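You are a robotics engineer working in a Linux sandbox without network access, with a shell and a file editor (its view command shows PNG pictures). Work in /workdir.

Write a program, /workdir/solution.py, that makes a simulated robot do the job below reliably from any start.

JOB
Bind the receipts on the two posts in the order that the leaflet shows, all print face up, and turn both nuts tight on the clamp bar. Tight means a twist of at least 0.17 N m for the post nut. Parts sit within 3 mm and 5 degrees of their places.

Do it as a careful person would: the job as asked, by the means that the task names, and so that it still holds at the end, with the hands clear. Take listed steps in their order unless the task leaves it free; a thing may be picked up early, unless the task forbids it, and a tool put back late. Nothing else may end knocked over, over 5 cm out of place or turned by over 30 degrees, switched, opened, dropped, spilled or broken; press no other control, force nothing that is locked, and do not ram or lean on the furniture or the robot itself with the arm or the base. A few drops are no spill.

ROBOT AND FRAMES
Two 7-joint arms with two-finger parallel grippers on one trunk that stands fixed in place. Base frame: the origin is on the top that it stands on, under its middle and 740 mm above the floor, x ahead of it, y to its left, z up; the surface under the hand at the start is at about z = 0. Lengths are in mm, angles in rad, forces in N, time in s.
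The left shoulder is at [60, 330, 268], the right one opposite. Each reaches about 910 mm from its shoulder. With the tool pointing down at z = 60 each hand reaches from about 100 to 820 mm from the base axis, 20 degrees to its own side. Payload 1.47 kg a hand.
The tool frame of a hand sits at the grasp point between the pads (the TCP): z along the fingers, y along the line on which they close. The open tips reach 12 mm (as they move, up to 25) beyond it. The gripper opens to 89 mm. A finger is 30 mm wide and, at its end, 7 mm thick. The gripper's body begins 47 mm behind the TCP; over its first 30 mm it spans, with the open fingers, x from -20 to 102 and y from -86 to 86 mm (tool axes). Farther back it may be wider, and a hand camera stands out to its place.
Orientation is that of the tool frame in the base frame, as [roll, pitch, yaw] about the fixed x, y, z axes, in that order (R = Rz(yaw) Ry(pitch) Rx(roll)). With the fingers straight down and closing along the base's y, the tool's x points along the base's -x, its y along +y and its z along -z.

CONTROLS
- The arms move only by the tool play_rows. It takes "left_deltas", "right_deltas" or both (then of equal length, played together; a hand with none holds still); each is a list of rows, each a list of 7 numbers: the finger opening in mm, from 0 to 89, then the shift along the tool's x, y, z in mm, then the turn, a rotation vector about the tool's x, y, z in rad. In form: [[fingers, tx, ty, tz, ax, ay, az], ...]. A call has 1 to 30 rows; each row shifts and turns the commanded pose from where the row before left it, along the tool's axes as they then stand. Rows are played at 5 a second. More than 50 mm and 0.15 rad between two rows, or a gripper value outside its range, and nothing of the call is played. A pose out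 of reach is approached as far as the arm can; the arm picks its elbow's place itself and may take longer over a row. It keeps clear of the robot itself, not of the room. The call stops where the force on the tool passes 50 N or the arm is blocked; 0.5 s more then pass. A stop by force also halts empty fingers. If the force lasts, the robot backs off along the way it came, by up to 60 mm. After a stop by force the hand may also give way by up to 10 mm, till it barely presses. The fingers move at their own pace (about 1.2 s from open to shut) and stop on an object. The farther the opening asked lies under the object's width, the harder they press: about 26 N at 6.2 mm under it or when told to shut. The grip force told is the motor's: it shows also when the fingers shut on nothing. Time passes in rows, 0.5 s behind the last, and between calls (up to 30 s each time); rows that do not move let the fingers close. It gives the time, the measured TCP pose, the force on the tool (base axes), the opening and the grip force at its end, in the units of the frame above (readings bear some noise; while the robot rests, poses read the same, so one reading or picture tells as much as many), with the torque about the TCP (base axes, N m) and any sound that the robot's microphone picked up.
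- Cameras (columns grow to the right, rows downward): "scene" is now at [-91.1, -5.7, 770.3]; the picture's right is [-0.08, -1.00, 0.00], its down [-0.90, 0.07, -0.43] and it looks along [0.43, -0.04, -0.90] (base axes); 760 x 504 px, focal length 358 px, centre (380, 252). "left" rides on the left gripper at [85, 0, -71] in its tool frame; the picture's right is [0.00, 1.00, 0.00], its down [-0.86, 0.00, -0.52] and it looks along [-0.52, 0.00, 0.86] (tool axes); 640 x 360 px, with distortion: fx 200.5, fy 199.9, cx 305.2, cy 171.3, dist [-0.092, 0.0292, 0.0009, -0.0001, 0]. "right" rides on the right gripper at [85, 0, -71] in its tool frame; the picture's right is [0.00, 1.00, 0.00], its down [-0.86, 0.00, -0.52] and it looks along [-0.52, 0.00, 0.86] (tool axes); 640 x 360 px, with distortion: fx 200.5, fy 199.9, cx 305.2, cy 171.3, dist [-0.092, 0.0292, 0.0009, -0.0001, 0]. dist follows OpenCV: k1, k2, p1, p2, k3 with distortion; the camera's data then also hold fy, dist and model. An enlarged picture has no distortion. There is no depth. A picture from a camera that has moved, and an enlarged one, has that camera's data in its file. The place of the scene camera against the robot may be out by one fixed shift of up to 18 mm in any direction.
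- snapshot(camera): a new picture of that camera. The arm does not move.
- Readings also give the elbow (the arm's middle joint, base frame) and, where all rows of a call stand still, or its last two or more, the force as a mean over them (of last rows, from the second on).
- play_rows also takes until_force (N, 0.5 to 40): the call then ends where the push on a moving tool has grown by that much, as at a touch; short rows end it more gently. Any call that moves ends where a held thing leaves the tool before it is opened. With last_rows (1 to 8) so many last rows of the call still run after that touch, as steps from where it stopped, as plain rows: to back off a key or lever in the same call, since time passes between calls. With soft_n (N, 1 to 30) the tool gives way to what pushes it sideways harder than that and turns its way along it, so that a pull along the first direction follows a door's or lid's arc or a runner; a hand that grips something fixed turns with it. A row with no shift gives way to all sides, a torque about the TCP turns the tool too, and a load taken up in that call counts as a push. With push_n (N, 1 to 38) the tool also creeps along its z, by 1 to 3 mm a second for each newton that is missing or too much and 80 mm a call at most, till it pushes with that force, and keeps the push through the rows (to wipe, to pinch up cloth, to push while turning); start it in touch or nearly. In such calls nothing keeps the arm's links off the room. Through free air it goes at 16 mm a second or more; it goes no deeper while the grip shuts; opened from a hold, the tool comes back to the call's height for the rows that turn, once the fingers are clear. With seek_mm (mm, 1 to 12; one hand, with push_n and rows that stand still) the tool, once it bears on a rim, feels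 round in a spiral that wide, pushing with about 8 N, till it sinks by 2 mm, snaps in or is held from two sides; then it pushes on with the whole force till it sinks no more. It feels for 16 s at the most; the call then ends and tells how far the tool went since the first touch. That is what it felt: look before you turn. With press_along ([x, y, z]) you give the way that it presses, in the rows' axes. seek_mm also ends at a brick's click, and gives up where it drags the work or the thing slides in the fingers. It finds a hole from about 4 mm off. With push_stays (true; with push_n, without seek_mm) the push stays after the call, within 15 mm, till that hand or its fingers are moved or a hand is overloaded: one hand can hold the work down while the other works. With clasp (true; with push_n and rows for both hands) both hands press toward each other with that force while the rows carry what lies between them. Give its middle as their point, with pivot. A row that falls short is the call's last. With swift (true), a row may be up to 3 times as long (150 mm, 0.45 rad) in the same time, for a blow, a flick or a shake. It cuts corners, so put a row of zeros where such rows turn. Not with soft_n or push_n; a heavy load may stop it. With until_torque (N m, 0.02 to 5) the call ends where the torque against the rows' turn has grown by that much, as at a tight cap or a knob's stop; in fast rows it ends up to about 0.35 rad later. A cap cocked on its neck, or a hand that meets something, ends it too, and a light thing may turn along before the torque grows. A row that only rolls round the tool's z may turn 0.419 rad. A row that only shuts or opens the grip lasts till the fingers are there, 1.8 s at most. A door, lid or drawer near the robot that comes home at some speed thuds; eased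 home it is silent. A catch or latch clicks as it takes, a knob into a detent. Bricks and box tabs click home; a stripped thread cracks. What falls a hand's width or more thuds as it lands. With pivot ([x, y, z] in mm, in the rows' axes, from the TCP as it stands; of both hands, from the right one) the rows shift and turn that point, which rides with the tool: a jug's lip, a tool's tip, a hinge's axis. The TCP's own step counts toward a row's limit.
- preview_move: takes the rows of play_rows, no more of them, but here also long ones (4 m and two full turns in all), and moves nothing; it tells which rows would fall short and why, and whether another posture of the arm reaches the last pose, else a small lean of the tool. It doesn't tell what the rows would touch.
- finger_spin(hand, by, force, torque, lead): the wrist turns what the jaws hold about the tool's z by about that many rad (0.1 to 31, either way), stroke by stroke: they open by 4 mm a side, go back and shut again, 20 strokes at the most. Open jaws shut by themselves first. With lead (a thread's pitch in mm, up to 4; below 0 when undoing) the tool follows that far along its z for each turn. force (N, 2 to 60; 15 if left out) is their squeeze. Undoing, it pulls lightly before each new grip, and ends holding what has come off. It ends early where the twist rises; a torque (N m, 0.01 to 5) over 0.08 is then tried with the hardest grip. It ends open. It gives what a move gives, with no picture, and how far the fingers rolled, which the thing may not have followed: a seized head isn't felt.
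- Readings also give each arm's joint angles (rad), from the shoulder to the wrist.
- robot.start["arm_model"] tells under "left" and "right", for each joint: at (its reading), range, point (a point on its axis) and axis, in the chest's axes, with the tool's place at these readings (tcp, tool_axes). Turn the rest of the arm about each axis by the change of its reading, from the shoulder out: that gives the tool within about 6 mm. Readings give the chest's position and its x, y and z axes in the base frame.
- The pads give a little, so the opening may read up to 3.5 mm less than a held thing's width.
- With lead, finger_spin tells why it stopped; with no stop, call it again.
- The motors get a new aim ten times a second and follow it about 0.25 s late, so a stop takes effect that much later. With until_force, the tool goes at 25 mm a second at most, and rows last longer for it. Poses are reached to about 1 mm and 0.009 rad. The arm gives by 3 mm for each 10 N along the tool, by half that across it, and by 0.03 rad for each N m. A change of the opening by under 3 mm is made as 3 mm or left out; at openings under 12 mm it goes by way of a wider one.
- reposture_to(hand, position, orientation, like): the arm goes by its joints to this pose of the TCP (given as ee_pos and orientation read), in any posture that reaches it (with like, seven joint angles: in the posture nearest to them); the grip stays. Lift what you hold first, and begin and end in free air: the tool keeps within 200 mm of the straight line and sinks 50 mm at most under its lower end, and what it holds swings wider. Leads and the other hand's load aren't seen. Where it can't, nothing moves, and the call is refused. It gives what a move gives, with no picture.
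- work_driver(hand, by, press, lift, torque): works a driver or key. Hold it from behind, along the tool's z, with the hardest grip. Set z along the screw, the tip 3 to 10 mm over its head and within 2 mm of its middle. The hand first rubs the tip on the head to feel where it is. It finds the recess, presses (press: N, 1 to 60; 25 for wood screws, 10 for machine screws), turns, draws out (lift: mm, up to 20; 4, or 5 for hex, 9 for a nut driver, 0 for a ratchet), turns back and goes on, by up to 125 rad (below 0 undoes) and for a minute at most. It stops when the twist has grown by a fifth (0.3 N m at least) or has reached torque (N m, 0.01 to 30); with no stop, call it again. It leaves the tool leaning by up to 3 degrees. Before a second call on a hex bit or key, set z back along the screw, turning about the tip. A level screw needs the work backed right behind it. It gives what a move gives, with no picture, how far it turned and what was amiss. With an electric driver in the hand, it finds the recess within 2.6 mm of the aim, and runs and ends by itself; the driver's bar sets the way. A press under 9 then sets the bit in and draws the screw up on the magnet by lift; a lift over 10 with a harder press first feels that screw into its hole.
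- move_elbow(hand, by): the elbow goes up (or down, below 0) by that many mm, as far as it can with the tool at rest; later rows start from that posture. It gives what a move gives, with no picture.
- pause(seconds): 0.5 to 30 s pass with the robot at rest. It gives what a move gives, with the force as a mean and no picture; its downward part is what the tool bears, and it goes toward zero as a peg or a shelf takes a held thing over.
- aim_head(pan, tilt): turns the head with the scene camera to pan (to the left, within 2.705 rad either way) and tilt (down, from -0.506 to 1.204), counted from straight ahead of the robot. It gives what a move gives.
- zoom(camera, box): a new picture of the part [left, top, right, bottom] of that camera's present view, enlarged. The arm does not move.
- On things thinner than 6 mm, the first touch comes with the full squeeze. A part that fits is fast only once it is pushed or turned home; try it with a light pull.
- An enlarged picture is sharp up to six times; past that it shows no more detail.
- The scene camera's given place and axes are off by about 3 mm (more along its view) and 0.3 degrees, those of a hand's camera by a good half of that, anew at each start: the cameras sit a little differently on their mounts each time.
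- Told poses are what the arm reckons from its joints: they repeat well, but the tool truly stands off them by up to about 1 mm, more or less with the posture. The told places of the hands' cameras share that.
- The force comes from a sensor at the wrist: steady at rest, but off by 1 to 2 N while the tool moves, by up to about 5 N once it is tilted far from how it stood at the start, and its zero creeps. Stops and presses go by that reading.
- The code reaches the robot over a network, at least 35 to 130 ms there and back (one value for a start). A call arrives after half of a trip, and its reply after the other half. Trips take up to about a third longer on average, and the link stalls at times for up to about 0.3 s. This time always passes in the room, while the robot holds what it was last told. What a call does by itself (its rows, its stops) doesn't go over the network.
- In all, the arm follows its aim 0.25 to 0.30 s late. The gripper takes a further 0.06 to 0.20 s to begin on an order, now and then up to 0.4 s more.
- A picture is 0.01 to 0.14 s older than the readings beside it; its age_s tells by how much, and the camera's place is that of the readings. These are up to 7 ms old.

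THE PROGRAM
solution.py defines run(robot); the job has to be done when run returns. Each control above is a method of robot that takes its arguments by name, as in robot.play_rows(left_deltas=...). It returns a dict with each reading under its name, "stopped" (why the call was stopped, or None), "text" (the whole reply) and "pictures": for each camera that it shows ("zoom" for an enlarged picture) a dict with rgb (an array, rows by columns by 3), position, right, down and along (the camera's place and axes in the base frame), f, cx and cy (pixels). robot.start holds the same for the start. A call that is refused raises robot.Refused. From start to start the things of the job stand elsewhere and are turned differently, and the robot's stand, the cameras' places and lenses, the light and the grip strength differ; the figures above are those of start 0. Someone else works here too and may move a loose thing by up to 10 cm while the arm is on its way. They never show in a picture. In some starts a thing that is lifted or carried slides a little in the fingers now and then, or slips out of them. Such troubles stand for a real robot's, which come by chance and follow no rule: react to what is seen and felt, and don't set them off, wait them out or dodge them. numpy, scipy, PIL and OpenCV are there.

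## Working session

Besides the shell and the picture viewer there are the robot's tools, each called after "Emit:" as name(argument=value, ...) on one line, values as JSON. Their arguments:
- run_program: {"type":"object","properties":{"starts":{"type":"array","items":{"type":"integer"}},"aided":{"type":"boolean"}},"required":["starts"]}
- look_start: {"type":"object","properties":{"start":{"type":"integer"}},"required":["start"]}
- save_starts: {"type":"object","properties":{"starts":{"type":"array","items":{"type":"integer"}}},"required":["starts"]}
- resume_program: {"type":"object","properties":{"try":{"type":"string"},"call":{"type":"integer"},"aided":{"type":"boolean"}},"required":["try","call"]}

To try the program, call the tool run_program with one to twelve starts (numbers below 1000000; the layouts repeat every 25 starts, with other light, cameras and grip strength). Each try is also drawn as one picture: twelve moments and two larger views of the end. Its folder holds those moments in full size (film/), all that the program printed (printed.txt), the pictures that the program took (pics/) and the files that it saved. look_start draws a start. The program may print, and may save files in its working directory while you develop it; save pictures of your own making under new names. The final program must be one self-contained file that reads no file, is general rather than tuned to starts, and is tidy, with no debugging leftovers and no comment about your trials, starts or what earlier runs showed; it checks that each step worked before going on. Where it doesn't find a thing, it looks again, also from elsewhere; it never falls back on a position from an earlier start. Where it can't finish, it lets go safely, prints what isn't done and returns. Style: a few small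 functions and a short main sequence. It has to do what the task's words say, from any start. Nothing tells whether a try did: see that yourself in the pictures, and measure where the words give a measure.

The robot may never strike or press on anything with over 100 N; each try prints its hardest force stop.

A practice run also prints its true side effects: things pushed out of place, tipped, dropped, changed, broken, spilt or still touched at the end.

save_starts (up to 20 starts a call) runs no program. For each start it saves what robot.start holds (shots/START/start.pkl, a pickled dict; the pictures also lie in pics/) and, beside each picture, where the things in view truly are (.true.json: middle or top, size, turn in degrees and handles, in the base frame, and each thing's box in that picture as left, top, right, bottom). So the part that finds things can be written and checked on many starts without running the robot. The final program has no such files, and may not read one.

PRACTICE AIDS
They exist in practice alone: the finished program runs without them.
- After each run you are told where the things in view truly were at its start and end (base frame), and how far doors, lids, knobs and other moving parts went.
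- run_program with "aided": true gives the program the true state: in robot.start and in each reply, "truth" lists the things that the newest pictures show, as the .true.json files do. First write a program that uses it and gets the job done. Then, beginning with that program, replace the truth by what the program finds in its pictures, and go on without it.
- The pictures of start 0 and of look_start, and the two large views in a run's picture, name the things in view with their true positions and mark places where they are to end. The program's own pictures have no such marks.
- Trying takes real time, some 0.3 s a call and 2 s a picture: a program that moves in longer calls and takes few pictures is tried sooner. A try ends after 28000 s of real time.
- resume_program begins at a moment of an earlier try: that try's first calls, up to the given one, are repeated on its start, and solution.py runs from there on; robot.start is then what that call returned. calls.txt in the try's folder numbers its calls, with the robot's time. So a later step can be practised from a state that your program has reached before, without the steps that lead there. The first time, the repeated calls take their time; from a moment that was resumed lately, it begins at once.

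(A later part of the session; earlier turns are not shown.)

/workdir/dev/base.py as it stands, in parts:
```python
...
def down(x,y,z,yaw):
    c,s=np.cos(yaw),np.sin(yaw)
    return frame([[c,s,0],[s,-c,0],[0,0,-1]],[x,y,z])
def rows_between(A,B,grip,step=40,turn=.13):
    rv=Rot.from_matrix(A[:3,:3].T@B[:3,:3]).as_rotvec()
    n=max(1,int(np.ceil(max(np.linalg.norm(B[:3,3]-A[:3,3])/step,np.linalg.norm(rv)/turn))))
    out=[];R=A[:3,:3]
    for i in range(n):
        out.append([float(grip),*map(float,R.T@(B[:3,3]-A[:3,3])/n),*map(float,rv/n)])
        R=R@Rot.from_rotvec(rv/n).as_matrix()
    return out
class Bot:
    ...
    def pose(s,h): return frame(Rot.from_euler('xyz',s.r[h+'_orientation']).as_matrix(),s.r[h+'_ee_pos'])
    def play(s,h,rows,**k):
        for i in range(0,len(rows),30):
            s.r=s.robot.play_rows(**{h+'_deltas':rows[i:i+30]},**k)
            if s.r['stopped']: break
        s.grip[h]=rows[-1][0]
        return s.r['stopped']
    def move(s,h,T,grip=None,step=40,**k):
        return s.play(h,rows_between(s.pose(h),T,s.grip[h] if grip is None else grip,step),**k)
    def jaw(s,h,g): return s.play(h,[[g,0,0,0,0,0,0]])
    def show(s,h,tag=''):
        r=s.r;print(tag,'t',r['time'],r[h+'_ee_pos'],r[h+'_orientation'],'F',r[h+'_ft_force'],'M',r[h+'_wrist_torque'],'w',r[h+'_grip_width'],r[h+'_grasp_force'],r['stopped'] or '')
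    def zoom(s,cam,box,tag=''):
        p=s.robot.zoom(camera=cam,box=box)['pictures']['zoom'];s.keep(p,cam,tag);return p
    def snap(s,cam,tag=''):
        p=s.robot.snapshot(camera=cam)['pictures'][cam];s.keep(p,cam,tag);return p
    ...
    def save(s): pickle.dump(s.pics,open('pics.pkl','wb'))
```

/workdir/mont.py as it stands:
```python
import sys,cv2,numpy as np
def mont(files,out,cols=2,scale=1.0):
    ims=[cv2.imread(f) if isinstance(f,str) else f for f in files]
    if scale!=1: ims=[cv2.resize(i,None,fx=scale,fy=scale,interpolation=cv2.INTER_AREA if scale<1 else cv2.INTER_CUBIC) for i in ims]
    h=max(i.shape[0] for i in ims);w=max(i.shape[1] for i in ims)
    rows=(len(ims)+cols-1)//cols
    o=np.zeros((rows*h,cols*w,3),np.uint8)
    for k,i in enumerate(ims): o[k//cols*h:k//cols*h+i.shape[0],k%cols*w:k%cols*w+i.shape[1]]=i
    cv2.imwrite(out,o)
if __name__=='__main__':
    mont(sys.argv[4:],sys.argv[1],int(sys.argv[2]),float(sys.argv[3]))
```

View /workdir/view/a.png

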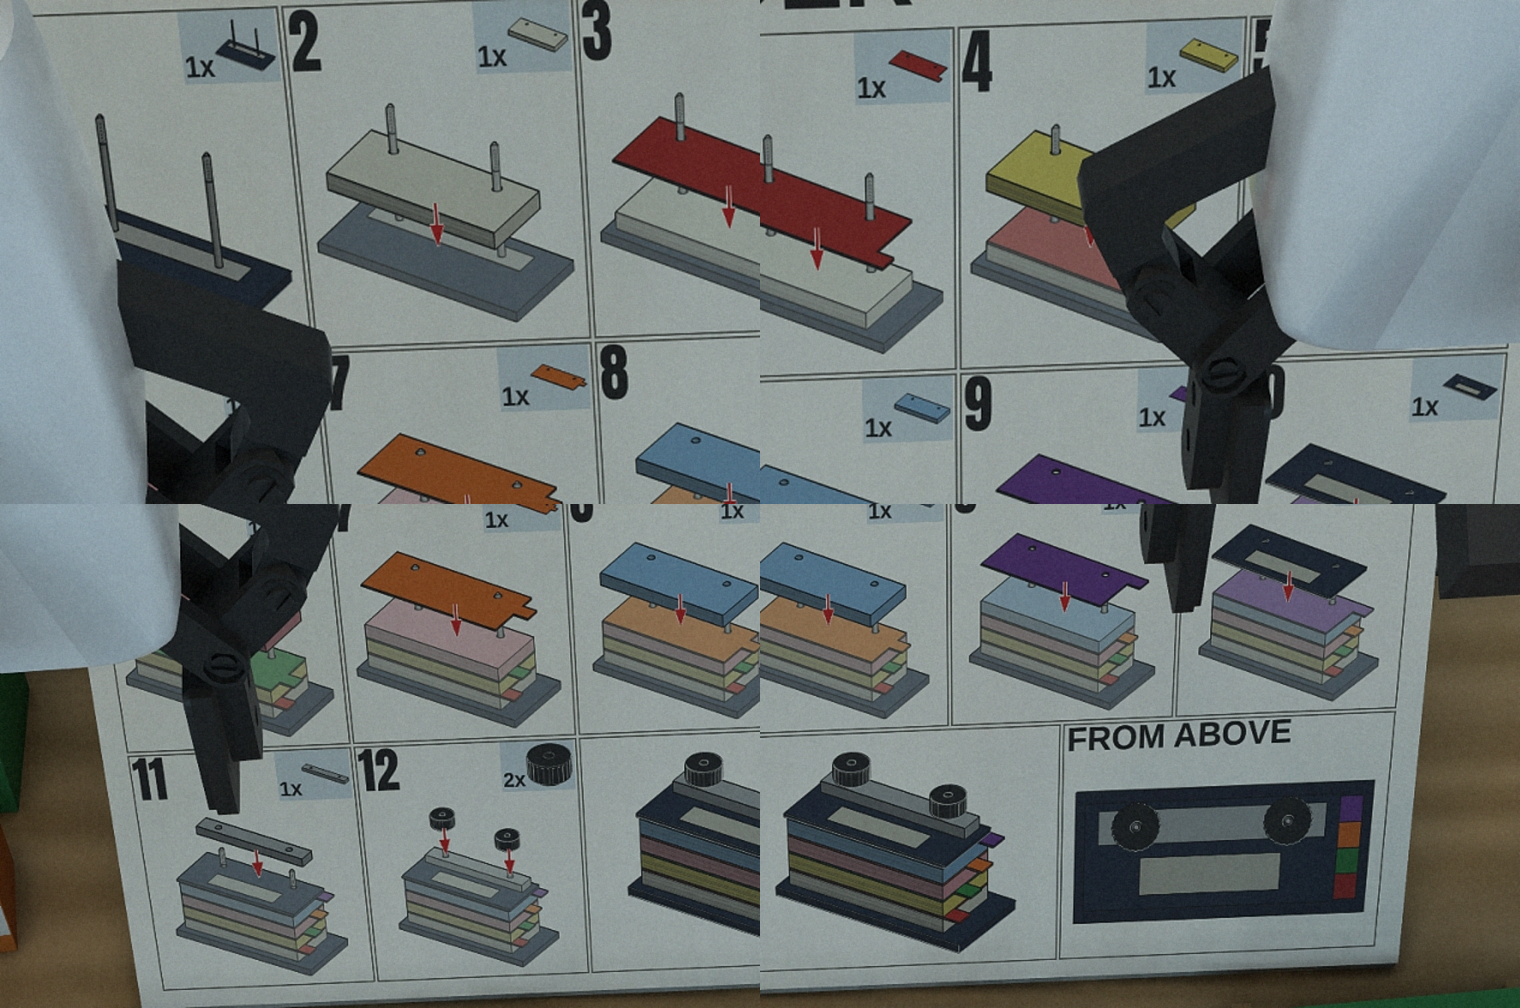

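```bash
cd /workdir; P=runs/005_start0/pics; python3 mont.py view/a.png 2 1 $P/018*.png $P/031*.png $P/06[0145]*.png; grep -n "left" runs/005_start0/printed.txt | cut -c1-400; sed -n 55,66p runs/005_start0/calls.txt
```

```text
(no output)
```

View /workdir/view/a.png

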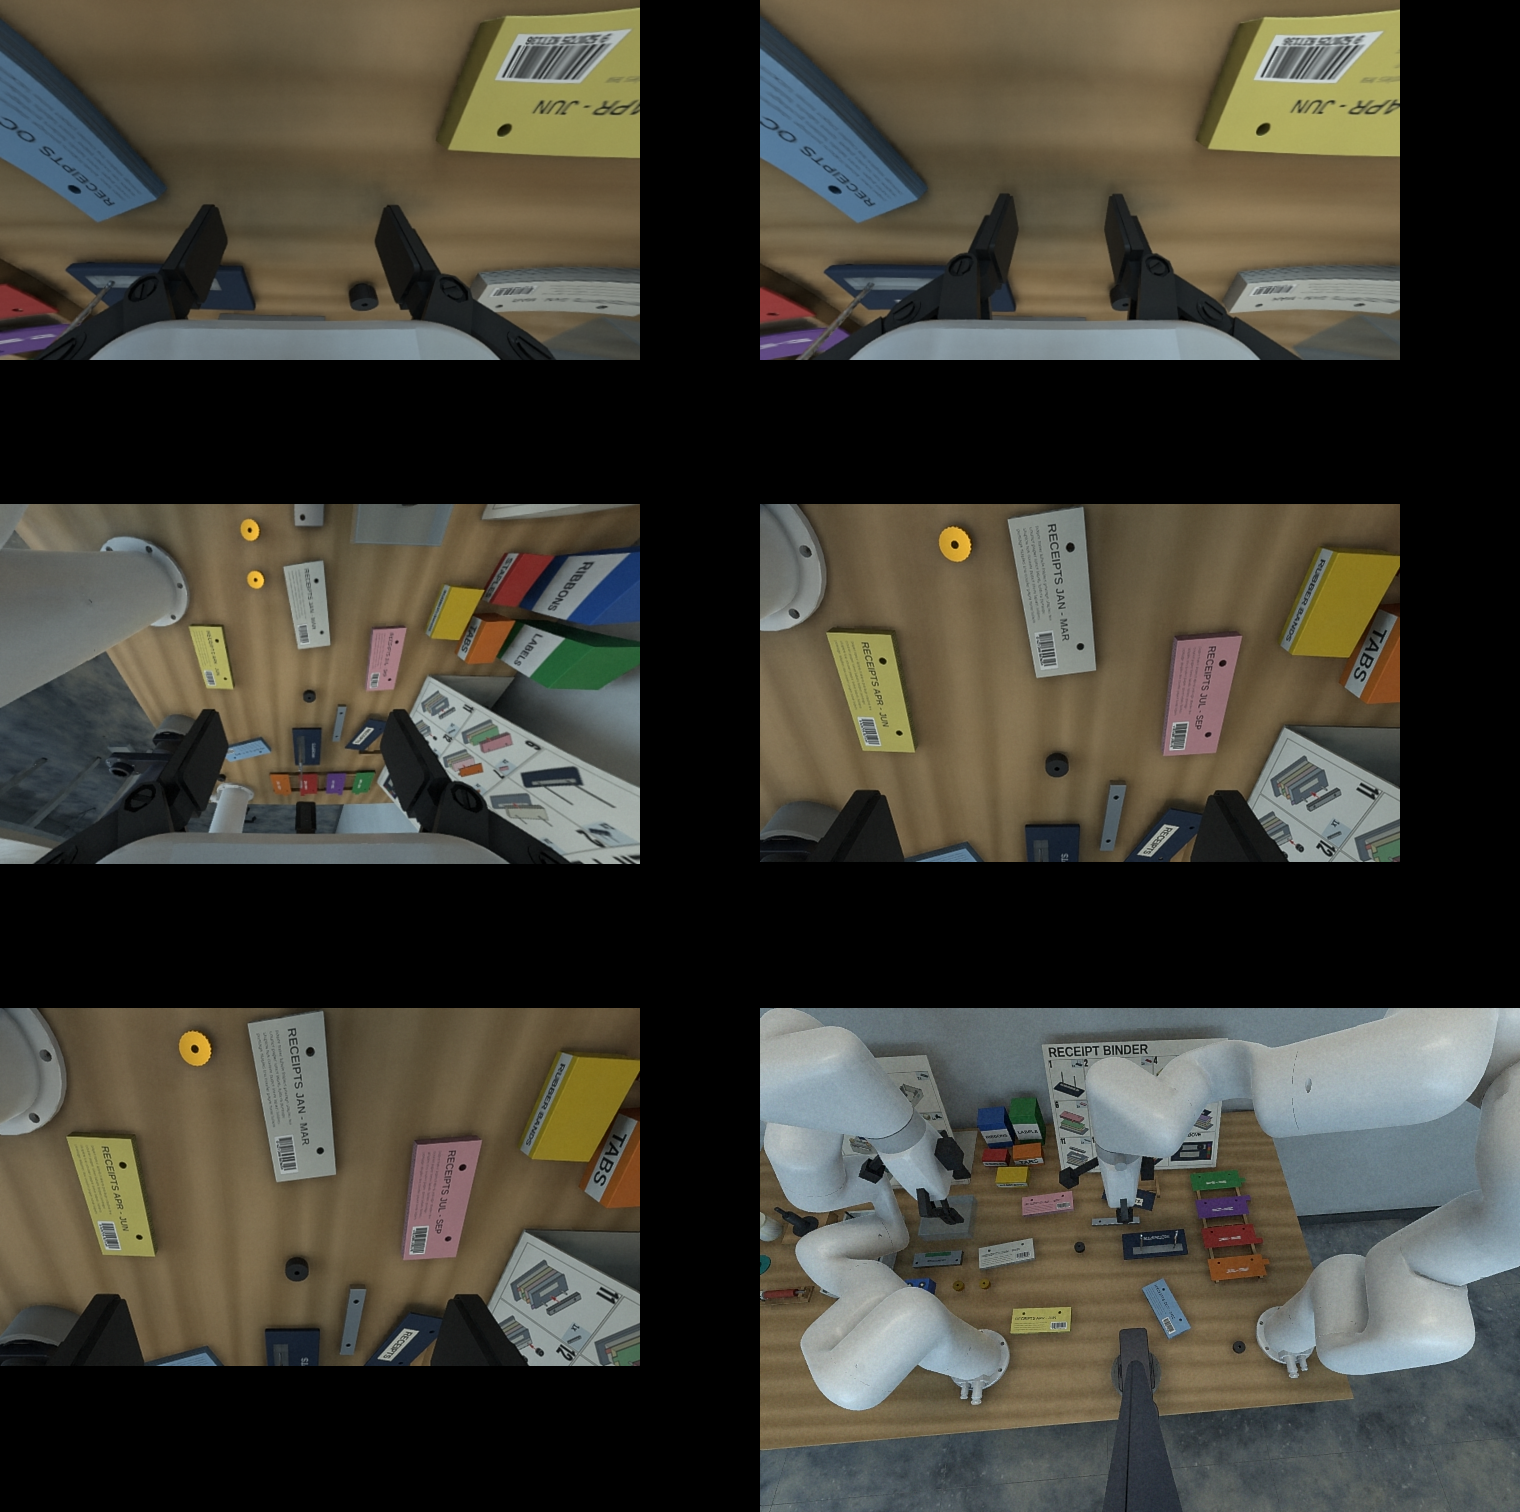

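```bash
cd /workdir; cat > dev/tools.py <<'EOF'
import json,cv2,numpy as np
def load(path):
    p=json.load(open(path.replace('.png','.json')));p={k:(np.array(v) if isinstance(v,list) else v) for k,v in p.items()}
    p['rgb']=cv2.imread(path)[:,:,::-1].copy();return p
def proj(p,X):
    d=np.asarray(X,float)-p['position'];z=d@p['along'];x=d@p['right']/z;y=d@p['down']/z
    if 'dist' in p:
        k1,k2,p1,p2,k3=p['dist'];r=x*x+y*y;g=1+k1*r+k2*r*r+k3*r**3
        x,y=x*g+2*p1*x*y+p2*(r+2*x*x),y*g+p1*(r+2*y*y)+2*p2*x*y
    return np.stack([p['f']*x+p['cx'],p.get('fy',p['f'])*y+p['cy']],-1)
def flat(p,c,yaw,z,w,h,s=5):
    u,v=np.meshgrid((np.arange(w*s)+.5)/s-w/2,h/2-(np.arange(h*s)+.5)/s)
    a=np.radians(yaw);X=np.stack([c[0]+u*np.cos(a)-v*np.sin(a),c[1]+u*np.sin(a)+v*np.cos(a),0*u+z],-1)
    q=(proj(p,X)-.5).astype(np.float32)
    im=cv2.remap(p['rgb'],q[...,0],q[...,1],cv2.INTER_LINEAR)[:,:,::-1].copy()
    im=cv2.convertScaleAbs(im,alpha=1.5)
    for x in range(-w//20*10,w//2+1,10):
        X=int((x+w/2)*s);cv2.line(im,(X,0),(X,8),(255,255,255));cv2.putText(im,str(x),(X-10,20),0,.35,(255,255,255))
    for y in range(-h//20*10,h//2+1,10):
        Y=int((h/2-y)*s);cv2.line(im,(0,Y),(8,Y),(255,255,255));cv2.putText(im,str(y),(10,Y+4),0,.35,(255,255,255))
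    return im
EOF
python3 - <<'EOF'
import sys;sys.path.insert(0,'dev')
from tools import *
from mont import mont
P='runs/004_start0/pics/%03d_zoom.png'
ims=[flat(load(P%6),(305,-68),91,6,180,90,4),flat(load(P%10),(133,201),-93,12,180,90,4),flat(load(P%8),(309,-259),-88,14,180,90,4),flat(load(P%8),(224,-261),-88,14,180,90,4),flat(load(P%9),(377,24),-91,9,180,90,4),flat(load(P%9),(449,-15),-107,12,180,90,4)]
mont(ims,'view/a.png',2)
EOF
```

```text
(no output)
```

View /workdir/view/a.png

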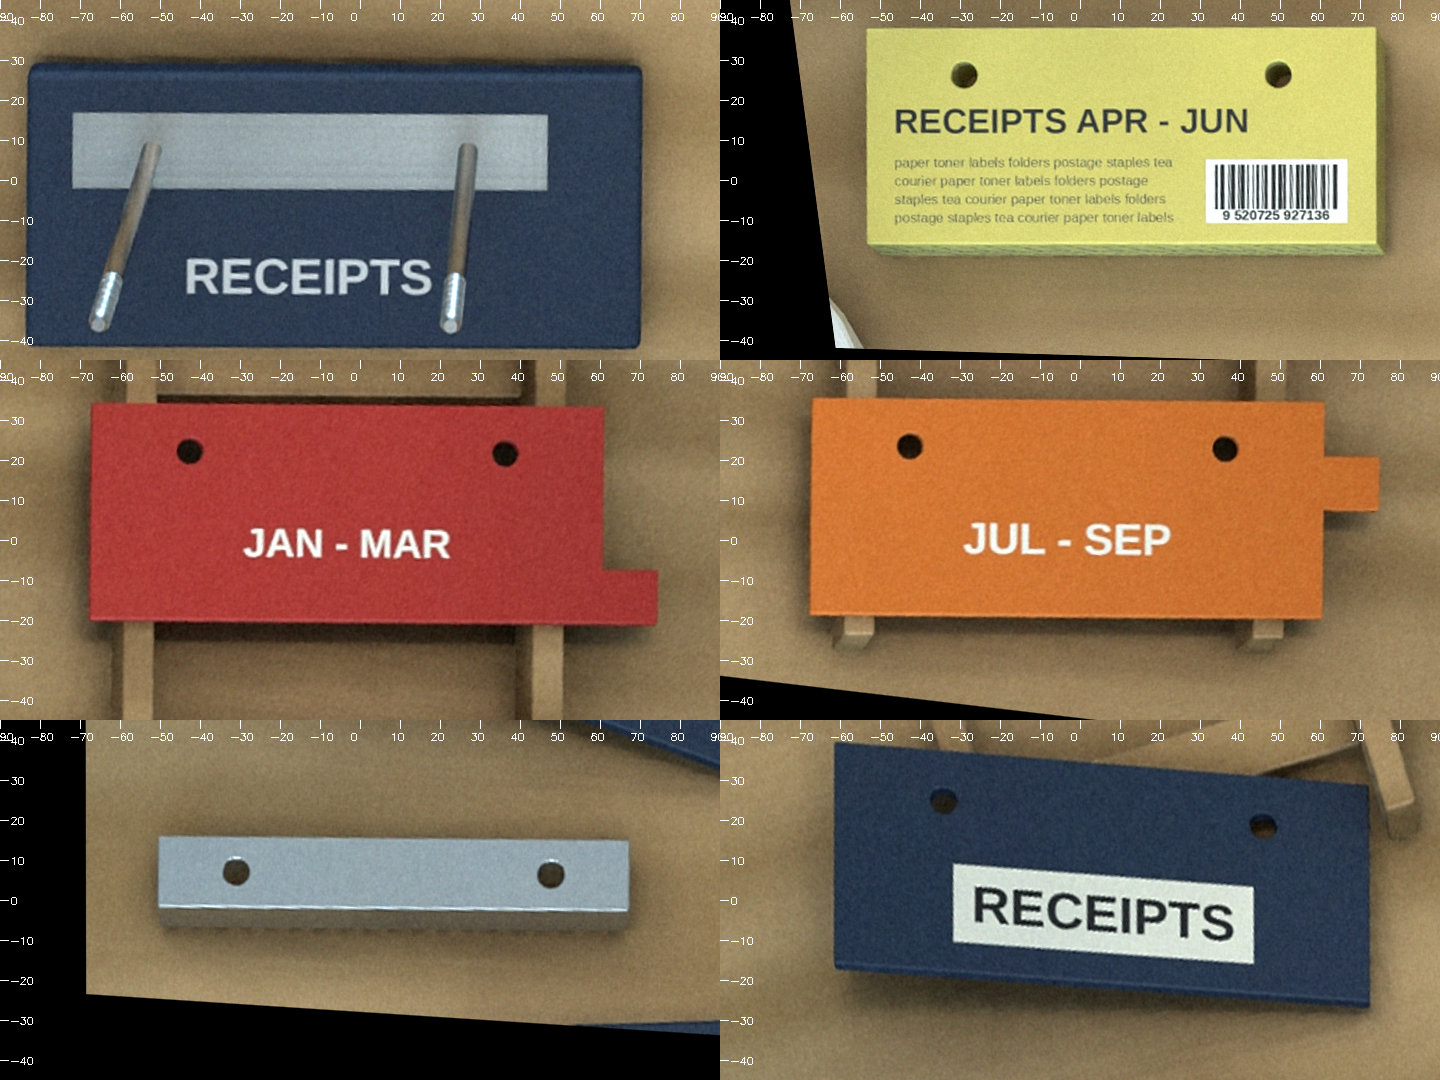

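```bash
cd /workdir; python3 - <<'EOF'
import json
L=[]
for i in range(25):
    th=json.load(open(f'shots/{i}/pics/000_scene.true.json'))['things']
    L.append([(t['name'],t['centre'],t['yaw']) for t in th[:13]])
    assert [t['name'] for t in th[:13]][-2:]==['post nut']*2,i
json.dump(L,open('dev/layouts.json','w'))
EOF
cat dev/base.py > solution.py; cat >> solution.py <<'EOF'
def run(robot):
    b=Bot(robot);h='right'
    b.move('left',down(250,560,330,np.pi));b.show('left');print(b.r['text'])
    b.move(h,down(300,0,200,np.pi/2));b.show(h,'go')
    for i in range(6):
        b.play(h,[[89,0.2,0,3*(-1)**i,0,0,0]]);b.show(h,'x.2z3')
    for i in range(6):
        b.play(h,[[89,0,0,3*(-1)**i,0,0,0.002]]);b.show(h,'r.002z3')
    for i in range(4):
        b.play(h,[[89,0,0,0,0,0.002,0.03*(-1)**i]]);b.show(h,'p.002r.03')
    b.move(h,down(250,-560,330,np.pi/2));b.move(h,down(250,-560,330,0));b.show(h,'park');print(b.r['text'])
    b.move('left',down(250,560,330,np.pi/2));b.move('left',down(250,560,330,0));b.show('left','park');print(b.r['text'])
    b.snap('scene');b.snap('left');b.snap('right')
    b.zoom('scene',[200,130,580,382])
    for h,s in(('right',-1),('left',1)):
        for x,y in[(450,0),(300,0),(200,0),(130,0),(100,0),(100,s*120),(20,s*130),(70,s*190),(-20,s*100),(200,s*300),(150,s*330),(100,-s*130),(150,-s*200),(300,-s*290),(440,-s*200),(90,s*520),(250,s*550)]:
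            out=''
            for yaw in range(-270,271,45):
                A=b.pose(h);path=[down(300,s*300,180,np.radians(yaw/2)),down(max(x,230),y,180,np.radians(yaw)),down(x,y,180,np.radians(yaw)),down(x,y,25,np.radians(yaw))]
                rows=[]
                for B in path: rows+=rows_between(A,B,60,4000,4);A=B
                r=robot.preview_move(**{h+'_deltas':rows});t=r['text']
                out+=' '+('.' if 'short' not in t else t.split('row ')[1][0]+('b' if 'body' in t else 'o' if 'other' in t.replace('another','') else 'j' if 'joint' in t else 'r')).ljust(2)
            print(h,x,y,out)
    print(t)
EOF
```

```text
(no output)
```

Emit:
run_program(starts=[0])

```text
start 0: the program ran to its end; ended at 60 s after 468 calls; force stops 0; side effects: none; picture: runs/006_start0/film.png
truly, at the start (base frame, mm): binder back middle [305.0, -68.0, 44.0], turned 91.0 degrees; receipt wad middle [306.0, 291.0, 6.0], turned -82.0 degrees; tab divider middle [309.0, -259.0, 13.0], turned -88.0 degrees; receipt wad middle [133.0, 201.0, 6.0], turned -93.0 degrees; tab divider middle [479.0, -254.0, 13.0], turned -88.0 degrees; receipt wad middle [443.0, 196.0, 6.0], turned -85.0 degrees; tab divider middle [224.0, -261.0, 13.0], turned -88.0 degrees; receipt wad middle [140.0, -77.0, 6.0], turned -158.0 degrees; tab divider middle [394.0, -256.0, 13.0], turned -88.0 degrees; binder cover middle [449.0, -15.0, 11.0], turned -107.0 degrees; clamp bar middle [377.0, 24.0, 5.0], turned -91.0 degrees; post nut middle [40.0, -223.0, 8.0], turned 110.0 degrees; post nut middle [308.0, 115.0, 8.0], turned 137.0 degrees; divider rest middle [352.0, -250.0, 6.0], turned -88.0 degrees; leaflet middle [632.0, -50.0, 133.0], turned -92.0 degrees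; cover rest middle [475.0, -40.0, 6.0], turned -90.0 degrees
truly, at the end (base frame, mm): binder back middle [305.0, -68.0, 44.0], turned 91.0 degrees; receipt wad middle [306.0, 291.0, 6.0], turned -82.0 degrees; tab divider middle [309.0, -259.0, 13.0], turned -88.0 degrees; receipt wad middle [133.0, 201.0, 6.0], turned -93.0 degrees; tab divider middle [479.0, -254.0, 13.0], turned -88.0 degrees; receipt wad middle [443.0, 196.0, 6.0], turned -85.0 degrees; tab divider middle [224.0, -261.0, 13.0], turned -88.0 degrees; receipt wad middle [140.0, -77.0, 6.0], turned -158.0 degrees; tab divider middle [394.0, -256.0, 13.0], turned -88.0 degrees; binder cover middle [449.0, -15.0, 11.0], turned -107.0 degrees; clamp bar middle [377.0, 24.0, 5.0], turned -91.0 degrees; post nut middle [40.0, -223.0, 8.0], turned 110.0 degrees; post nut middle [308.0, 115.0, 8.0], turned 137.0 degrees; ribbon cassette middle [230.0, 480.0, 16.0], turned -90.0 degrees; printer body middle [330.0, 620.0, 34.0], turned -90.0 degrees; print head middle [305.0, 455.0, 6.0], turned -90.0 degrees
6]
left_elbow: [77.0, 625.9, 245.1]
left hand out of reach, approached as far as the arm can: row 1 (row 1: the arm would meet the robot's body; short by 0.0 mm and 0.122 rad)
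right_ee_pos: [250.7, -560.0, 329.7]
right_orientation: [3.14, 0.009, 0.004]
right_ft_force: [-0.2, 0.0, 0.0]
right_wrist_torque: [0.0, -0.04, 0.0]
right_grip_width: 88.8
right_grasp_force: 0.2
right_joint angles: [0.422, -1.035, -0.733, 2.236, -0.628, 1.768, -0.148]
right_elbow: [-137.2, -456.9, 451.2]
left joints allow a turn about the tool's z of: [0.0, -6.283]
chest position: [0.1, 0.1, 268.0]
chest axes: [[1.0, 0.0, 0.0], [0.0, 1.0, 0.0], [0.0, 0.0, 1.0]]
head pan, tilt: [-0.082, 1.126]
right 450 0  2b 2b .  .  .  .  .  .  .  .  .  .  2j
right 300 0  2b 2b 2b .  .  .  .  .  .  .  .  .  . 
right 200 0  2b 2b 2b .  .  .  .  .  .  .  .  .  . 
right 130 0  2b 2b 2b .  .  .  .  .  .  .  .  .  . 
right 100 0  2b 2b 2b .  4b .  .  .  4b .  4b .  4b
right 100 -120  2b 2b 3j 3b .  .  .  .  .  .  .  .  . 
right 20 -130  2b 2b 3j 3b 4b .  .  .  .  .  .  .  . 
right 70 -190  2b 2b 3b 3b 3b 4j 3b 4j 4j 4j 3b 3b 3b
right -20 -100  2b 2b 3j 4j 4b 4b 4b .  3b 3b 4b .  . 
right 200 -300  2b 2b 2b 3b 4b 4j 4j 4j 4b 4j 3b 3b 2j
right 150 -330  2b 2b 2b 3b 3b 3b 3b 3b 3b 3b 2b 3b 2j
right 100 130  2b 2b 2b 3b .  .  .  .  .  .  .  .  3j
right 150 200  2b 2b 2b 3b .  .  .  .  .  3o .  .  . 
right 300 290  2b 2b 2b 2j .  .  .  .  .  .  .  .  . 
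right 440 200  2b 2b 2j .  .  .  .  .  .  .  .  .  2j
right 90 -520  3b 4b .  .  .  .  .  .  .  .  3j 2j 2j
right 250 -550  .  .  .  .  .  .  .  .  .  .  .  2j 2j
left 450 0  2j .  .  .  .  1b 1b 1b 1b 1j 1j .  . 
left 300 0  .  .  .  .  .  1b 1b 1b 1b 1j 1j .  . 
left 200 0  .  .  .  .  .  1b 1b 1b 1b 1j 1j .  . 
left 130 0  .  .  4b .  .  1b 1b 1b 1b 1j 1j .  . 
left 100 0  4b .  4b .  4b 1b 1b 1b 1b 1j 1j .  4b
left 100 120  .  .  .  .  .  1b 1b 1b 1b 1j 1j .  . 
left 20 130  .  .  .  .  .  1b 1b 1b 1b 1j 1j .  . 
left 70 190  3b 3b 3b 4j 4j 1b 1b 1b 1b 1j 1j 4j 4j
left -20 100  .  .  4b 3b 3b 1b 1b 1b 1b 1j 1j 3b 3b
left 200 300  2j 3b 2b 4j 3b 1b 1b 1b 1b 1j 1j 4j 3b
left 150 330  2j 3b 2b 3b 3b 1b 1b 1b 1b 1j 1j 3b 3b
left 100 -130  3j 3j 3j 2j .  1b 1b 1b 1b 1j 1j 3j 2j
left 150 -200  2j 2j 2j 2j .  1b 1b 1b 1b 1j 1j 2j 2j
left 300 -290  2j 2j 2j 2j .  1b 1b 1b 1b 1j 1j 2j 2j
left 440 -200  2j 2j 2j 2j 2j 1b 1b 1b 1b 1j 1j 2j 2j
left 90 520  2j 2j 3j .  .  1b 1b 1b 1b 1j 1j .  . 
left 250 550  2j 2j .  .  .  1b 1b 1b 1b 1j 1j .  . 
every row is in reach
```

```bash
cd /workdir; grep -v "^right [0-9-]\|^left [0-9-]" runs/006_start0/printed.txt | grep -v "force\|torque\|grip_w\|chest\|head" | cut -c1-220 | sed 's/ F \[.*//' ;P=runs/006_start0/pics; ls $P/*.png;  python3 mont.py view/a.png 2 1 $(ls $P/*.png | tail -4)
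```

```text
 t 3.9 [251.1, 560.0, 329.7] [3.141, 0.0, -3.141]
time: 3.9
left_ee_pos: [251.1, 560.0, 329.7]
left_orientation: [3.141, 0.0, -3.141]
left_joint angles: [0.925, -1.45, -0.695, 2.171, -0.876, 2.166, -2.908]
left_elbow: [-85.1, 579.0, 343.0]
right_ee_pos: [428.2, -175.1, 304.1]
right_orientation: [-3.142, 0.002, 3.141]
right_joint angles: [1.47, -0.468, -0.876, 2.087, -0.363, 1.379, -2.421]
right_elbow: [90.0, -435.9, 544.7]
left joints allow a turn about the tool's z of: [0.524, -6.283]
go t 7.1 [299.4, 0.2, 199.7] [-3.14, 0.007, 1.571]
x.2z3 t 7.9 [299.4, 0.1, 196.7] [-3.14, 0.005, 1.574]
x.2z3 t 8.7 [299.5, 0.1, 199.8] [-3.14, 0.005, 1.574]
x.2z3 t 9.6 [299.7, 0.3, 196.5] [-3.14, 0.005, 1.574]
x.2z3 t 10.4 [299.6, -0.0, 199.5] [-3.14, 0.005, 1.574]
x.2z3 t 11.2 [299.8, 0.5, 197.0] [-3.14, 0.005, 1.574]
x.2z3 t 12.0 [299.9, 0.6, 200.5] [-3.14, 0.005, 1.574]
r.002z3 t 12.8 [299.9, 0.4, 197.2] [-3.14, 0.005, 1.574]
r.002z3 t 13.6 [299.7, 0.1, 200.0] [-3.14, -0.002, 1.568]
r.002z3 t 14.4 [299.7, 0.2, 196.7] [-3.14, 0.0, 1.57]
r.002z3 t 15.2 [299.6, 1.3, 200.0] [-3.14, 0.0, 1.56]
r.002z3 t 16.1 [299.5, 1.1, 196.4] [-3.14, 0.001, 1.56]
r.002z3 t 16.9 [299.6, 1.0, 199.7] [-3.14, 0.0, 1.56]
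p.002r.03 t 17.7 [299.6, 1.0, 199.7] [-3.14, 0.0, 1.53]
p.002r.03 t 18.5 [299.6, 1.0, 199.6] [-3.14, 0.0, 1.557]
p.002r.03 t 19.3 [299.6, 0.8, 199.5] [3.141, -0.009, 1.531]
p.002r.03 t 20.1 [299.5, 0.9, 199.5] [-3.142, -0.009, 1.557]
park t 26.9 [250.7, -560.0, 329.8] [3.14, 0.009, 0.002]
time: 26.9
left_ee_pos: [251.2, 560.0, 329.7]
left_orientation: [3.141, 0.0, -3.141]
left_joint angles: [0.925, -1.45, -0.695, 2.171, -0.876, 2.166, -2.908]
left_elbow: [-85.1, 579.0, 343.0]
right_ee_pos: [250.7, -560.0, 329.8]
right_orientation: [3.14, 0.009, 0.002]
right_joint angles: [0.422, -1.035, -0.733, 2.236, -0.628, 1.768, -0.145]
right_elbow: [-137.2, -456.9, 451.2]
right joints allow a turn about the tool's z of: [5.236, -3.665]
park t 30.4 [249.9, 560.1, 329.7] [-3.141, 0.002, 2.503]
time: 30.4
left_ee_pos: [249.9, 560.1, 329.7]
left_orientation: [-3.141, 0.002, 2.503]
left_joint angles: [1.569, -1.815, -0.349, 2.07, -0.976, 2.73, -3.06]
left_elbow: [77.0, 625.9, 245.1]
left hand out of reach, approached as far as the arm can: row 1 (row 1: the arm would meet the robot's body; short by 0.0 mm and 0.122 rad)
right_ee_pos: [250.7, -560.0, 329.7]
right_orientation: [3.14, 0.009, 0.004]
right_joint angles: [0.422, -1.035, -0.733, 2.236, -0.628, 1.768, -0.148]
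right_elbow: [-137.2, -456.9, 451.2]
left joints allow a turn about the tool's z of: [0.0, -6.283]
every row is in reach
runs/006_start0/pics/000_left.png
runs/006_start0/pics/000_right.png
runs/006_start0/pics/000_scene.png
runs/006_start0/pics/028_scene.png
runs/006_start0/pics/029_left.png
runs/006_start0/pics/030_right.png
runs/006_start0/pics/031_zoom.png
```

View /workdir/view/a.png

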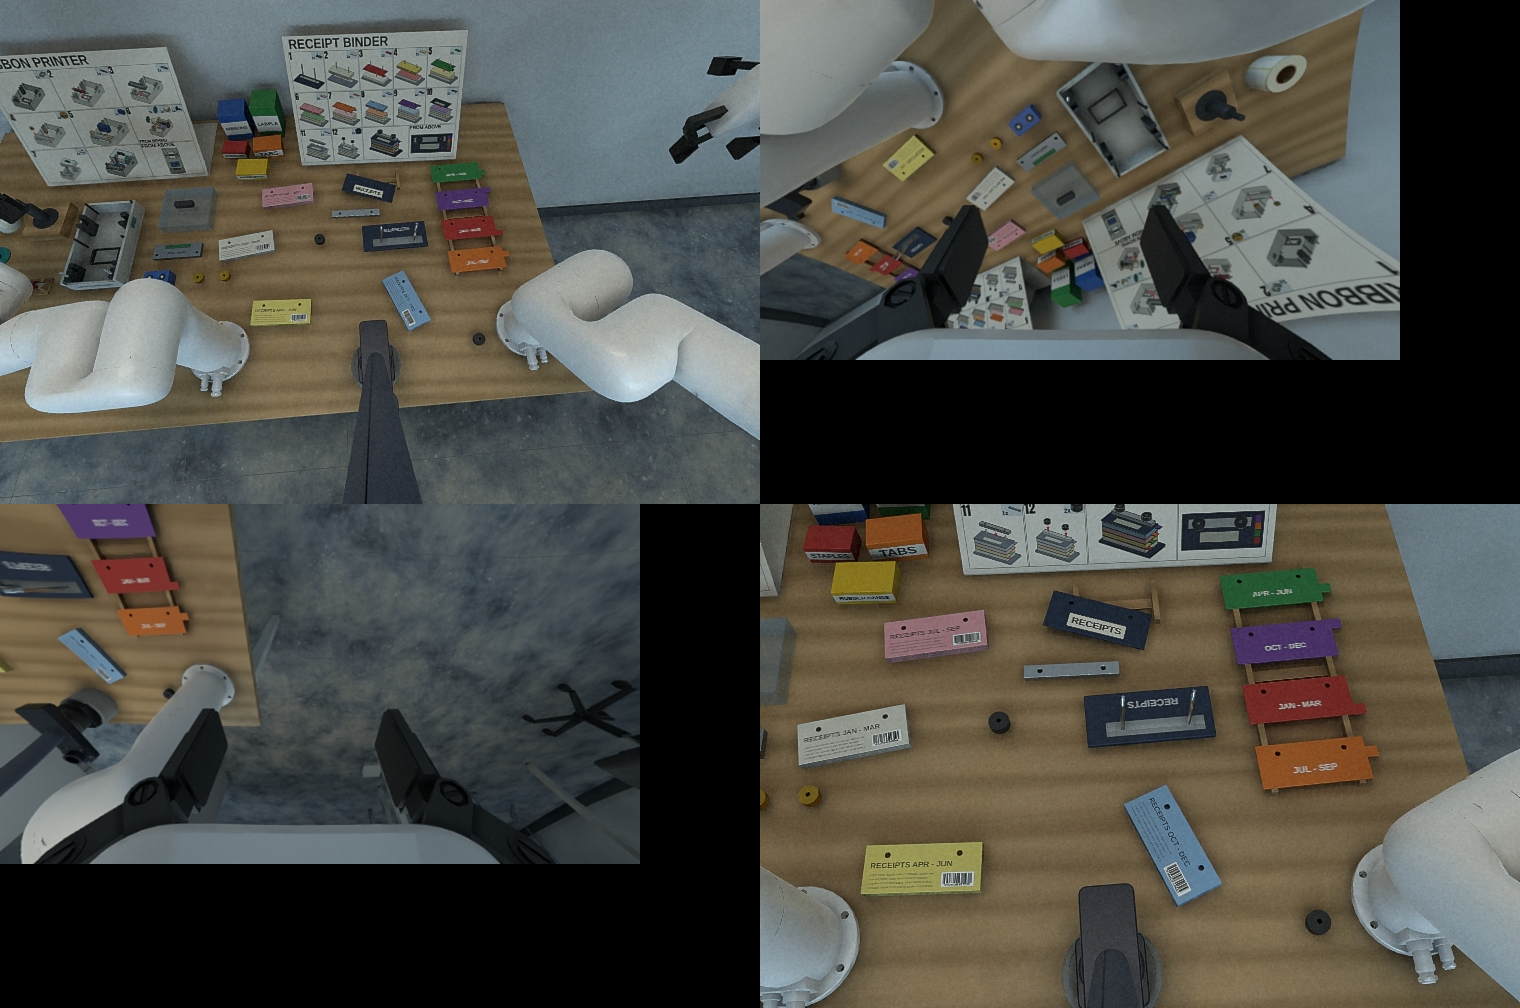

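```bash
cd /workdir; cat > dev/kin.py <<'EOF'
import numpy as np,pickle
from scipy.spatial.transform import Rotation as Rot
from scipy.optimize import least_squares
M=pickle.load(open('/workdir/shots/0/start.pkl','rb'))['arm_model']
def fk(h,q):
    m=M[h];R=np.eye(3);t=np.array([0,0,268.]);pts=[]
    for i in range(7):
        p=np.array(m['point'][i]);pts.append(R@p+t)
        r=Rot.from_rotvec(np.array(m['axis'][i])/np.linalg.norm(m['axis'][i])*(q[i]-m['at'][i])).as_matrix()
        t=t+R@(p-r@p);R=R@r
    T=np.eye(4);T[:3,3]=R@m['tcp']+t;T[:3,:3]=R@np.array(m['tool_axes']).T
    return T,np.array(pts)
def ik(h,T,q0,w=1e-1):
    lo,hi=np.array(M[h]['range']).T
    def f(q):
        A,_=fk(h,q)
        return np.r_[A[:3,3]-T[:3,3],300*Rot.from_matrix(A[:3,:3].T@T[:3,:3]).as_rotvec(),w*(q-q0)]
    s=least_squares(f,np.clip(q0,lo+.01,hi-.01),bounds=(lo,hi))
    return s.x,np.abs(s.fun[:6]).max()
EOF
python3 - <<'EOF'
import sys;sys.path.insert(0,'dev')
from kin import *
from base import *
print(fk('right',[0.422, -1.035, -0.733, 2.236, -0.628, 1.768, -0.148]))
print(fk('right',[0]*7));print(fk('left',[0]*7)[0])
for h,s in(('right',-1),('left',1)):
  for P in [(330,330*s,250),(350,200*s,250),(200,520*s,300),(200,330*s,25)]:
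    for q0,yaw in(([0,-.3,0,2,0,1.2,0],0),([0,0,.3,2,2.6,-1,0],np.pi),([0,0,-.3,2,-2.6,-1,0],np.pi)):
        q,e=ik(h,down(*P,yaw),np.array(q0,float));print(h,P,q,'%.1f'%e,'elbow',fk(h,q)[1][3],'wrist',fk(h,q)[1][5])
EOF
```

```text
(array([[   1.  ,    0.  ,   -0.01,  250.46],
       [   0.  ,   -1.  ,   -0.  , -559.73],
       [  -0.01,    0.  ,   -1.  ,  329.73],
       [   0.  ,    0.  ,    0.  ,    1.  ]]), array([[  60.  , -330.  ,  268.  ],
       [  60.  , -330.  ,  268.  ],
       [-169.88, -433.2 ,  417.53],
       [-137.26, -457.09,  451.12],
       [ 177.39, -548.51,  577.13],
       [ 177.39, -548.51,  577.13],
       [ 251.79, -559.51,  479.52]]))
(array([[  -1.  ,   -0.  ,   -0.  ,  -41.06],
       [   0.  ,   -1.  ,   -0.  , -330.04],
       [  -0.  ,   -0.  ,    1.  , 1150.13],
       [   0.  ,    0.  ,    0.  ,    1.  ]]), array([[  60.  , -330.  ,  268.  ],
       [  60.  , -330.  ,  268.  ],
       [  59.94, -330.  ,  561.01],
       [ 112.5 , -329.98,  560.98],
       [  34.93, -329.98,  903.36],
       [  34.93, -329.98,  903.36],
       [ -41.09, -329.96, 1000.33]]))
[[  -1.     -0.      0.    -40.99]
 [   0.     -1.     -0.    329.98]
 [   0.     -0.      1.   1150.35]
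 [   0.      0.      0.      1.  ]]
right (330, -330, 250) [ 0.   -0.73  0.    2.59  0.    1.28  0.  ] 0.0 elbow [ -96.16 -329.99  521.4 ] wrist [ 254.03 -329.95  496.77]
right (330, -330, 250) [ 0.5  -0.19 -0.43  2.16  3.05 -1.15  0.11] 0.0 elbow [  62.56 -353.63  564.7 ] wrist [ 405.48 -321.48  496.77]
right (330, -330, 250) [-0.5  -0.19  0.43  2.16 -3.05 -1.15 -0.11] 0.0 elbow [  62.57 -306.4   564.7 ] wrist [ 405.48 -338.66  496.77]
right (350, -200, 250) [ 0.15 -0.56  0.23  2.47  0.13  1.22  0.3 ] 0.0 elbow [ -52.03 -334.16  543.73] wrist [ 277.4  -222.29  496.77]
right (350, -200, 250) [-1.14  0.2   1.72  2.    2.93 -1.18  0.66] 0.0 elbow [ 127.65 -353.22  556.94] wrist [ 409.85 -153.28  496.77]
right (350, -200, 250) [-1.02 -0.08  1.37  1.99 -3.05 -1.17  0.32] 0.0 elbow [  96.7  -291.27  560.84] wrist [ 422.09 -176.11  496.77]
right (200, -520, 300) [-0.3  -0.96 -0.39  2.5  -0.32  1.56 -0.53] 0.0 elbow [-148.46 -286.11  475.88] wrist [ 134.57 -481.31  546.77]
right (200, -520, 300) [-0.21 -0.38 -0.52  2.15  2.95 -1.32 -0.65] 0.0 elbow [  -9.39 -341.79  557.21] wrist [ 260.37 -566.2   546.77]
right (200, -520, 300) [-1.3  -0.32  0.27  2.15 -3.05 -1.31 -1.07] 0.0 elbow [  61.28 -282.91  561.9 ] wrist [ 236.71 -586.61  546.77]
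right (200, -330, 25) [ 0.77 -1.91 -1.62  3.16 -1.57  1.95  0.8 ] 19.8 elbow [-101.83 -558.97  168.07] wrist [ 182.   -384.54  278.79]
right (200, -330, 25) [-1.75  0.37  2.09  2.98  2.38 -0.48  1.07] 0.0 elbow [  90.38 -419.59  550.23] wrist [ 236.19 -263.25  271.77]
right (200, -330, 25) [ 1.75  0.37 -2.09  2.98 -2.38 -0.48 -1.07] 0.0 elbow [  90.49 -240.43  550.22] wrist [ 236.14 -396.92  271.77]
left (330, 330, 250) [ 0.   -0.73 -0.    2.59 -0.    1.28 -0.  ] 0.0 elbow [-96.36 330.04 521.33] wrist [253.9  330.07 496.85]
left (330, 330, 250) [ 0.5  -0.19 -0.43  2.16  3.05 -1.15  0.11] 0.0 elbow [ 62.63 353.62 564.75] wrist [405.6  321.31 496.85]
left (330, 330, 250) [-0.5  -0.19  0.43  2.16 -3.05 -1.15 -0.11] 0.0 elbow [ 62.63 306.46 564.76] wrist [405.62 338.48 496.85]
left (350, 200, 250) [ 0.15 -0.56  0.23  2.47  0.13  1.22  0.3 ] 0.0 elbow [-52.23 334.27 543.71] wrist [277.28 222.43 496.85]
left (350, 200, 250) [-1.14  0.19  1.72  2.    2.93 -1.18  0.66] 0.0 elbow [127.49 352.81 557.05] wrist [410.03 153.24 496.85]
left (350, 200, 250) [-1.02 -0.08  1.38  1.99 -3.05 -1.17  0.32] 0.0 elbow [ 96.81 291.32 560.87] wrist [422.18 175.91 496.85]
left (200, 520, 300) [-0.3  -0.96 -0.39  2.5  -0.32  1.56 -0.53] 0.0 elbow [-148.57  286.07  475.83] wrist [134.43 481.39 546.85]
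left (200, 520, 300) [-0.21 -0.38 -0.52  2.15  2.95 -1.32 -0.65] 0.0 elbow [ -9.37 341.77 557.26] wrist [260.54 566.09 546.85]
left (200, 520, 300) [-1.3  -0.32  0.27  2.15 -3.05 -1.31 -1.07] 0.0 elbow [ 61.19 282.92 561.96] wrist [236.93 586.52 546.85]
left (200, 330, 25) [ 0.77 -1.91 -1.62  3.16 -1.57  1.96  0.8 ] 19.8 elbow [-102.06  558.43  167.13] wrist [181.82 384.64 278.91]
left (200, 330, 25) [-1.75  0.37  2.09  2.97  2.38 -0.48  1.07] 0.0 elbow [ 90.42 419.74 550.21] wrist [236.22 263.09 271.85]
left (200, 330, 25) [ 1.75  0.37 -2.08  2.97 -2.38 -0.48 -1.07] 0.0 elbow [ 90.38 240.57 550.3 ] wrist [236.51 396.75 271.85]
```

```bash
cd /workdir; cat >> dev/base.py <<'EOF'
def reach(g): return np.interp(g,[0,9,25,30,40,55,62,70,89],[24.6,25.1,25.2,24.8,24,22,20.7,18.7,12.2])
def rows_path(A,path,grip,step=45,turn=.14):
    rows=[]
    for B in path:
        rows+=rows_between(A,B,grip,step,turn);A=B
    return rows
def yaw_of(T): return np.arctan2(T[1,0],T[0,0])
def wrap(a): return (a+np.pi)%(2*np.pi)-np.pi
SIDE={'left':1,'right':-1}
def azim(h,p): return np.arctan2(p[1]-330*SIDE[h],p[0]-60)
def leg(h,A,B):
    a,b=A[:3,3],B[:3,3]
    ya=azim(h,a)+wrap(yaw_of(A)-azim(h,a));yb=azim(h,b)+wrap(yaw_of(B)-azim(h,b))
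    return [down(*(a+(b-a)*t),ya+(yb-ya)*t) for t in(1/3,2/3)]+[B]
def fly(b,h,B):
    b.play(h,rows_path(b.pose(h),leg(h,b.pose(h),B),b.grip[h]))
    if 'out of reach' in b.r['text']: print([l for l in b.r['text'].split('\n') if 'reach' in l])
def settle(b,h,T):
    for i in range(3):
        if np.abs(b.pose(h)[:3,3]-T[:3,3]).max()<.6: break
        b.move(h,T)
def home(b,h,flipped=False):
    s=SIDE[h];T=down(200,520*s,300,0 if not flipped else np.pi)
    b.r=b.robot.reposture_to(hand=h,position=list(T[:3,3]),orientation=list(Rot.from_matrix(T[:3,:3]).as_euler('xyz')),like=[-.3,-.96,-.39,2.5,-.32,1.56,-.53] if not flipped else [-0.21,-0.38,-0.52,2.15,2.95,-1.32,-0.65])
    print('home',h,b.r['time'],b.r[h+'_joint angles'],b.r['stopped'])
EOF
cat dev/base.py > solution.py; cat >> solution.py <<'EOF'
def run(robot):
    b=Bot(robot);T=robot.start['truth']
    home(b,'left');home(b,'right')
    def at(t,dx=0,dy=0):
        a=np.radians(t['yaw']);return np.array(t['centre'][:2])+[dx*np.cos(a)-dy*np.sin(a),dx*np.sin(a)+dy*np.cos(a)],a
    bc,ba=at(T[0],-6);top=6
    try:
      for k,h,w,th,tip in[(1,'left',55,12,2),(2,'right',55,2,6),(3,'left',55,12,2),(4,'right',55,2,6),(5,'left',55,12,2),(6,'left',55,2,6),(7,'right',55,12,2),(8,'right',55,2,6),(9,'right',57,3,3),(10,'right',18,9,1.5)]:
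        other='left' if h=='right' else 'right'
        if abs(b.pose(other)[1,3])<500: fly(b,other,down(250,520*SIDE[other],300,0))
        c,a=at(T[k],-7 if th==2 else 0)
        tc=at(T[0],-6,15.5 if w==18 else 0)[0]
        flip=min((0,np.pi),key=lambda f:max(abs(wrap(a+f-azim(h,c))),abs(wrap(ba+f-azim(h,bc)))))
        z0=T[k]['centre'][2]-th/2 if th!=3 else 9.5
        if th==2:z0=12
        if th>3:z0=0
        zg=tip+reach(w)
        b.grip[h]=w+12
        fly(b,h,down(*c,160,a+flip));b.move(h,down(*c,zg+60,a+flip));b.zoom(h,[130,45,480,245],'hover%d'%k)
        b.move(h,down(*c,zg+6,a+flip),step=25);b.move(h,down(*c,zg,a+flip),until_force=6);b.show(h,'down%d'%k)
        b.jaw(h,w-7);b.show(h,' grip')
        b.move(h,down(*c,160,a+flip),step=25);b.zoom(h,[145,95,465,285],'held%d'%k)
        below=reach(w)-(tip-z0)*-1 if False else zg-z0
        fly(b,h,down(*tc,160,ba+flip))
        P=down(*tc,87+4+below,ba+flip);b.move(h,P);settle(b,h,P);b.snap(h,'over%d'%k);b.zoom(h,[145,95,465,285],'over%d'%k);b.show(h,' over')
        b.move(h,down(*tc,top+below-3,ba+flip),step=4,until_force=6);b.show(h,' placed')
        z=b.pose(h)[2,3]-below;print('   bottom at',round(z,1),'expected',top)
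        b.jaw(h,w+8);b.zoom(h,[145,95,465,285],'rel%d'%k);b.move(h,down(*tc,170,ba+flip));b.zoom(h,[130,45,480,245],'after%d'%k)
        top+=th
        if z>80: break
    finally: b.save()
EOF
sed -i "s/r\['stopped'\] or '')/(r['stopped'] or '')[:40])/" solution.py dev/base.py
```

```text
(no output)
```

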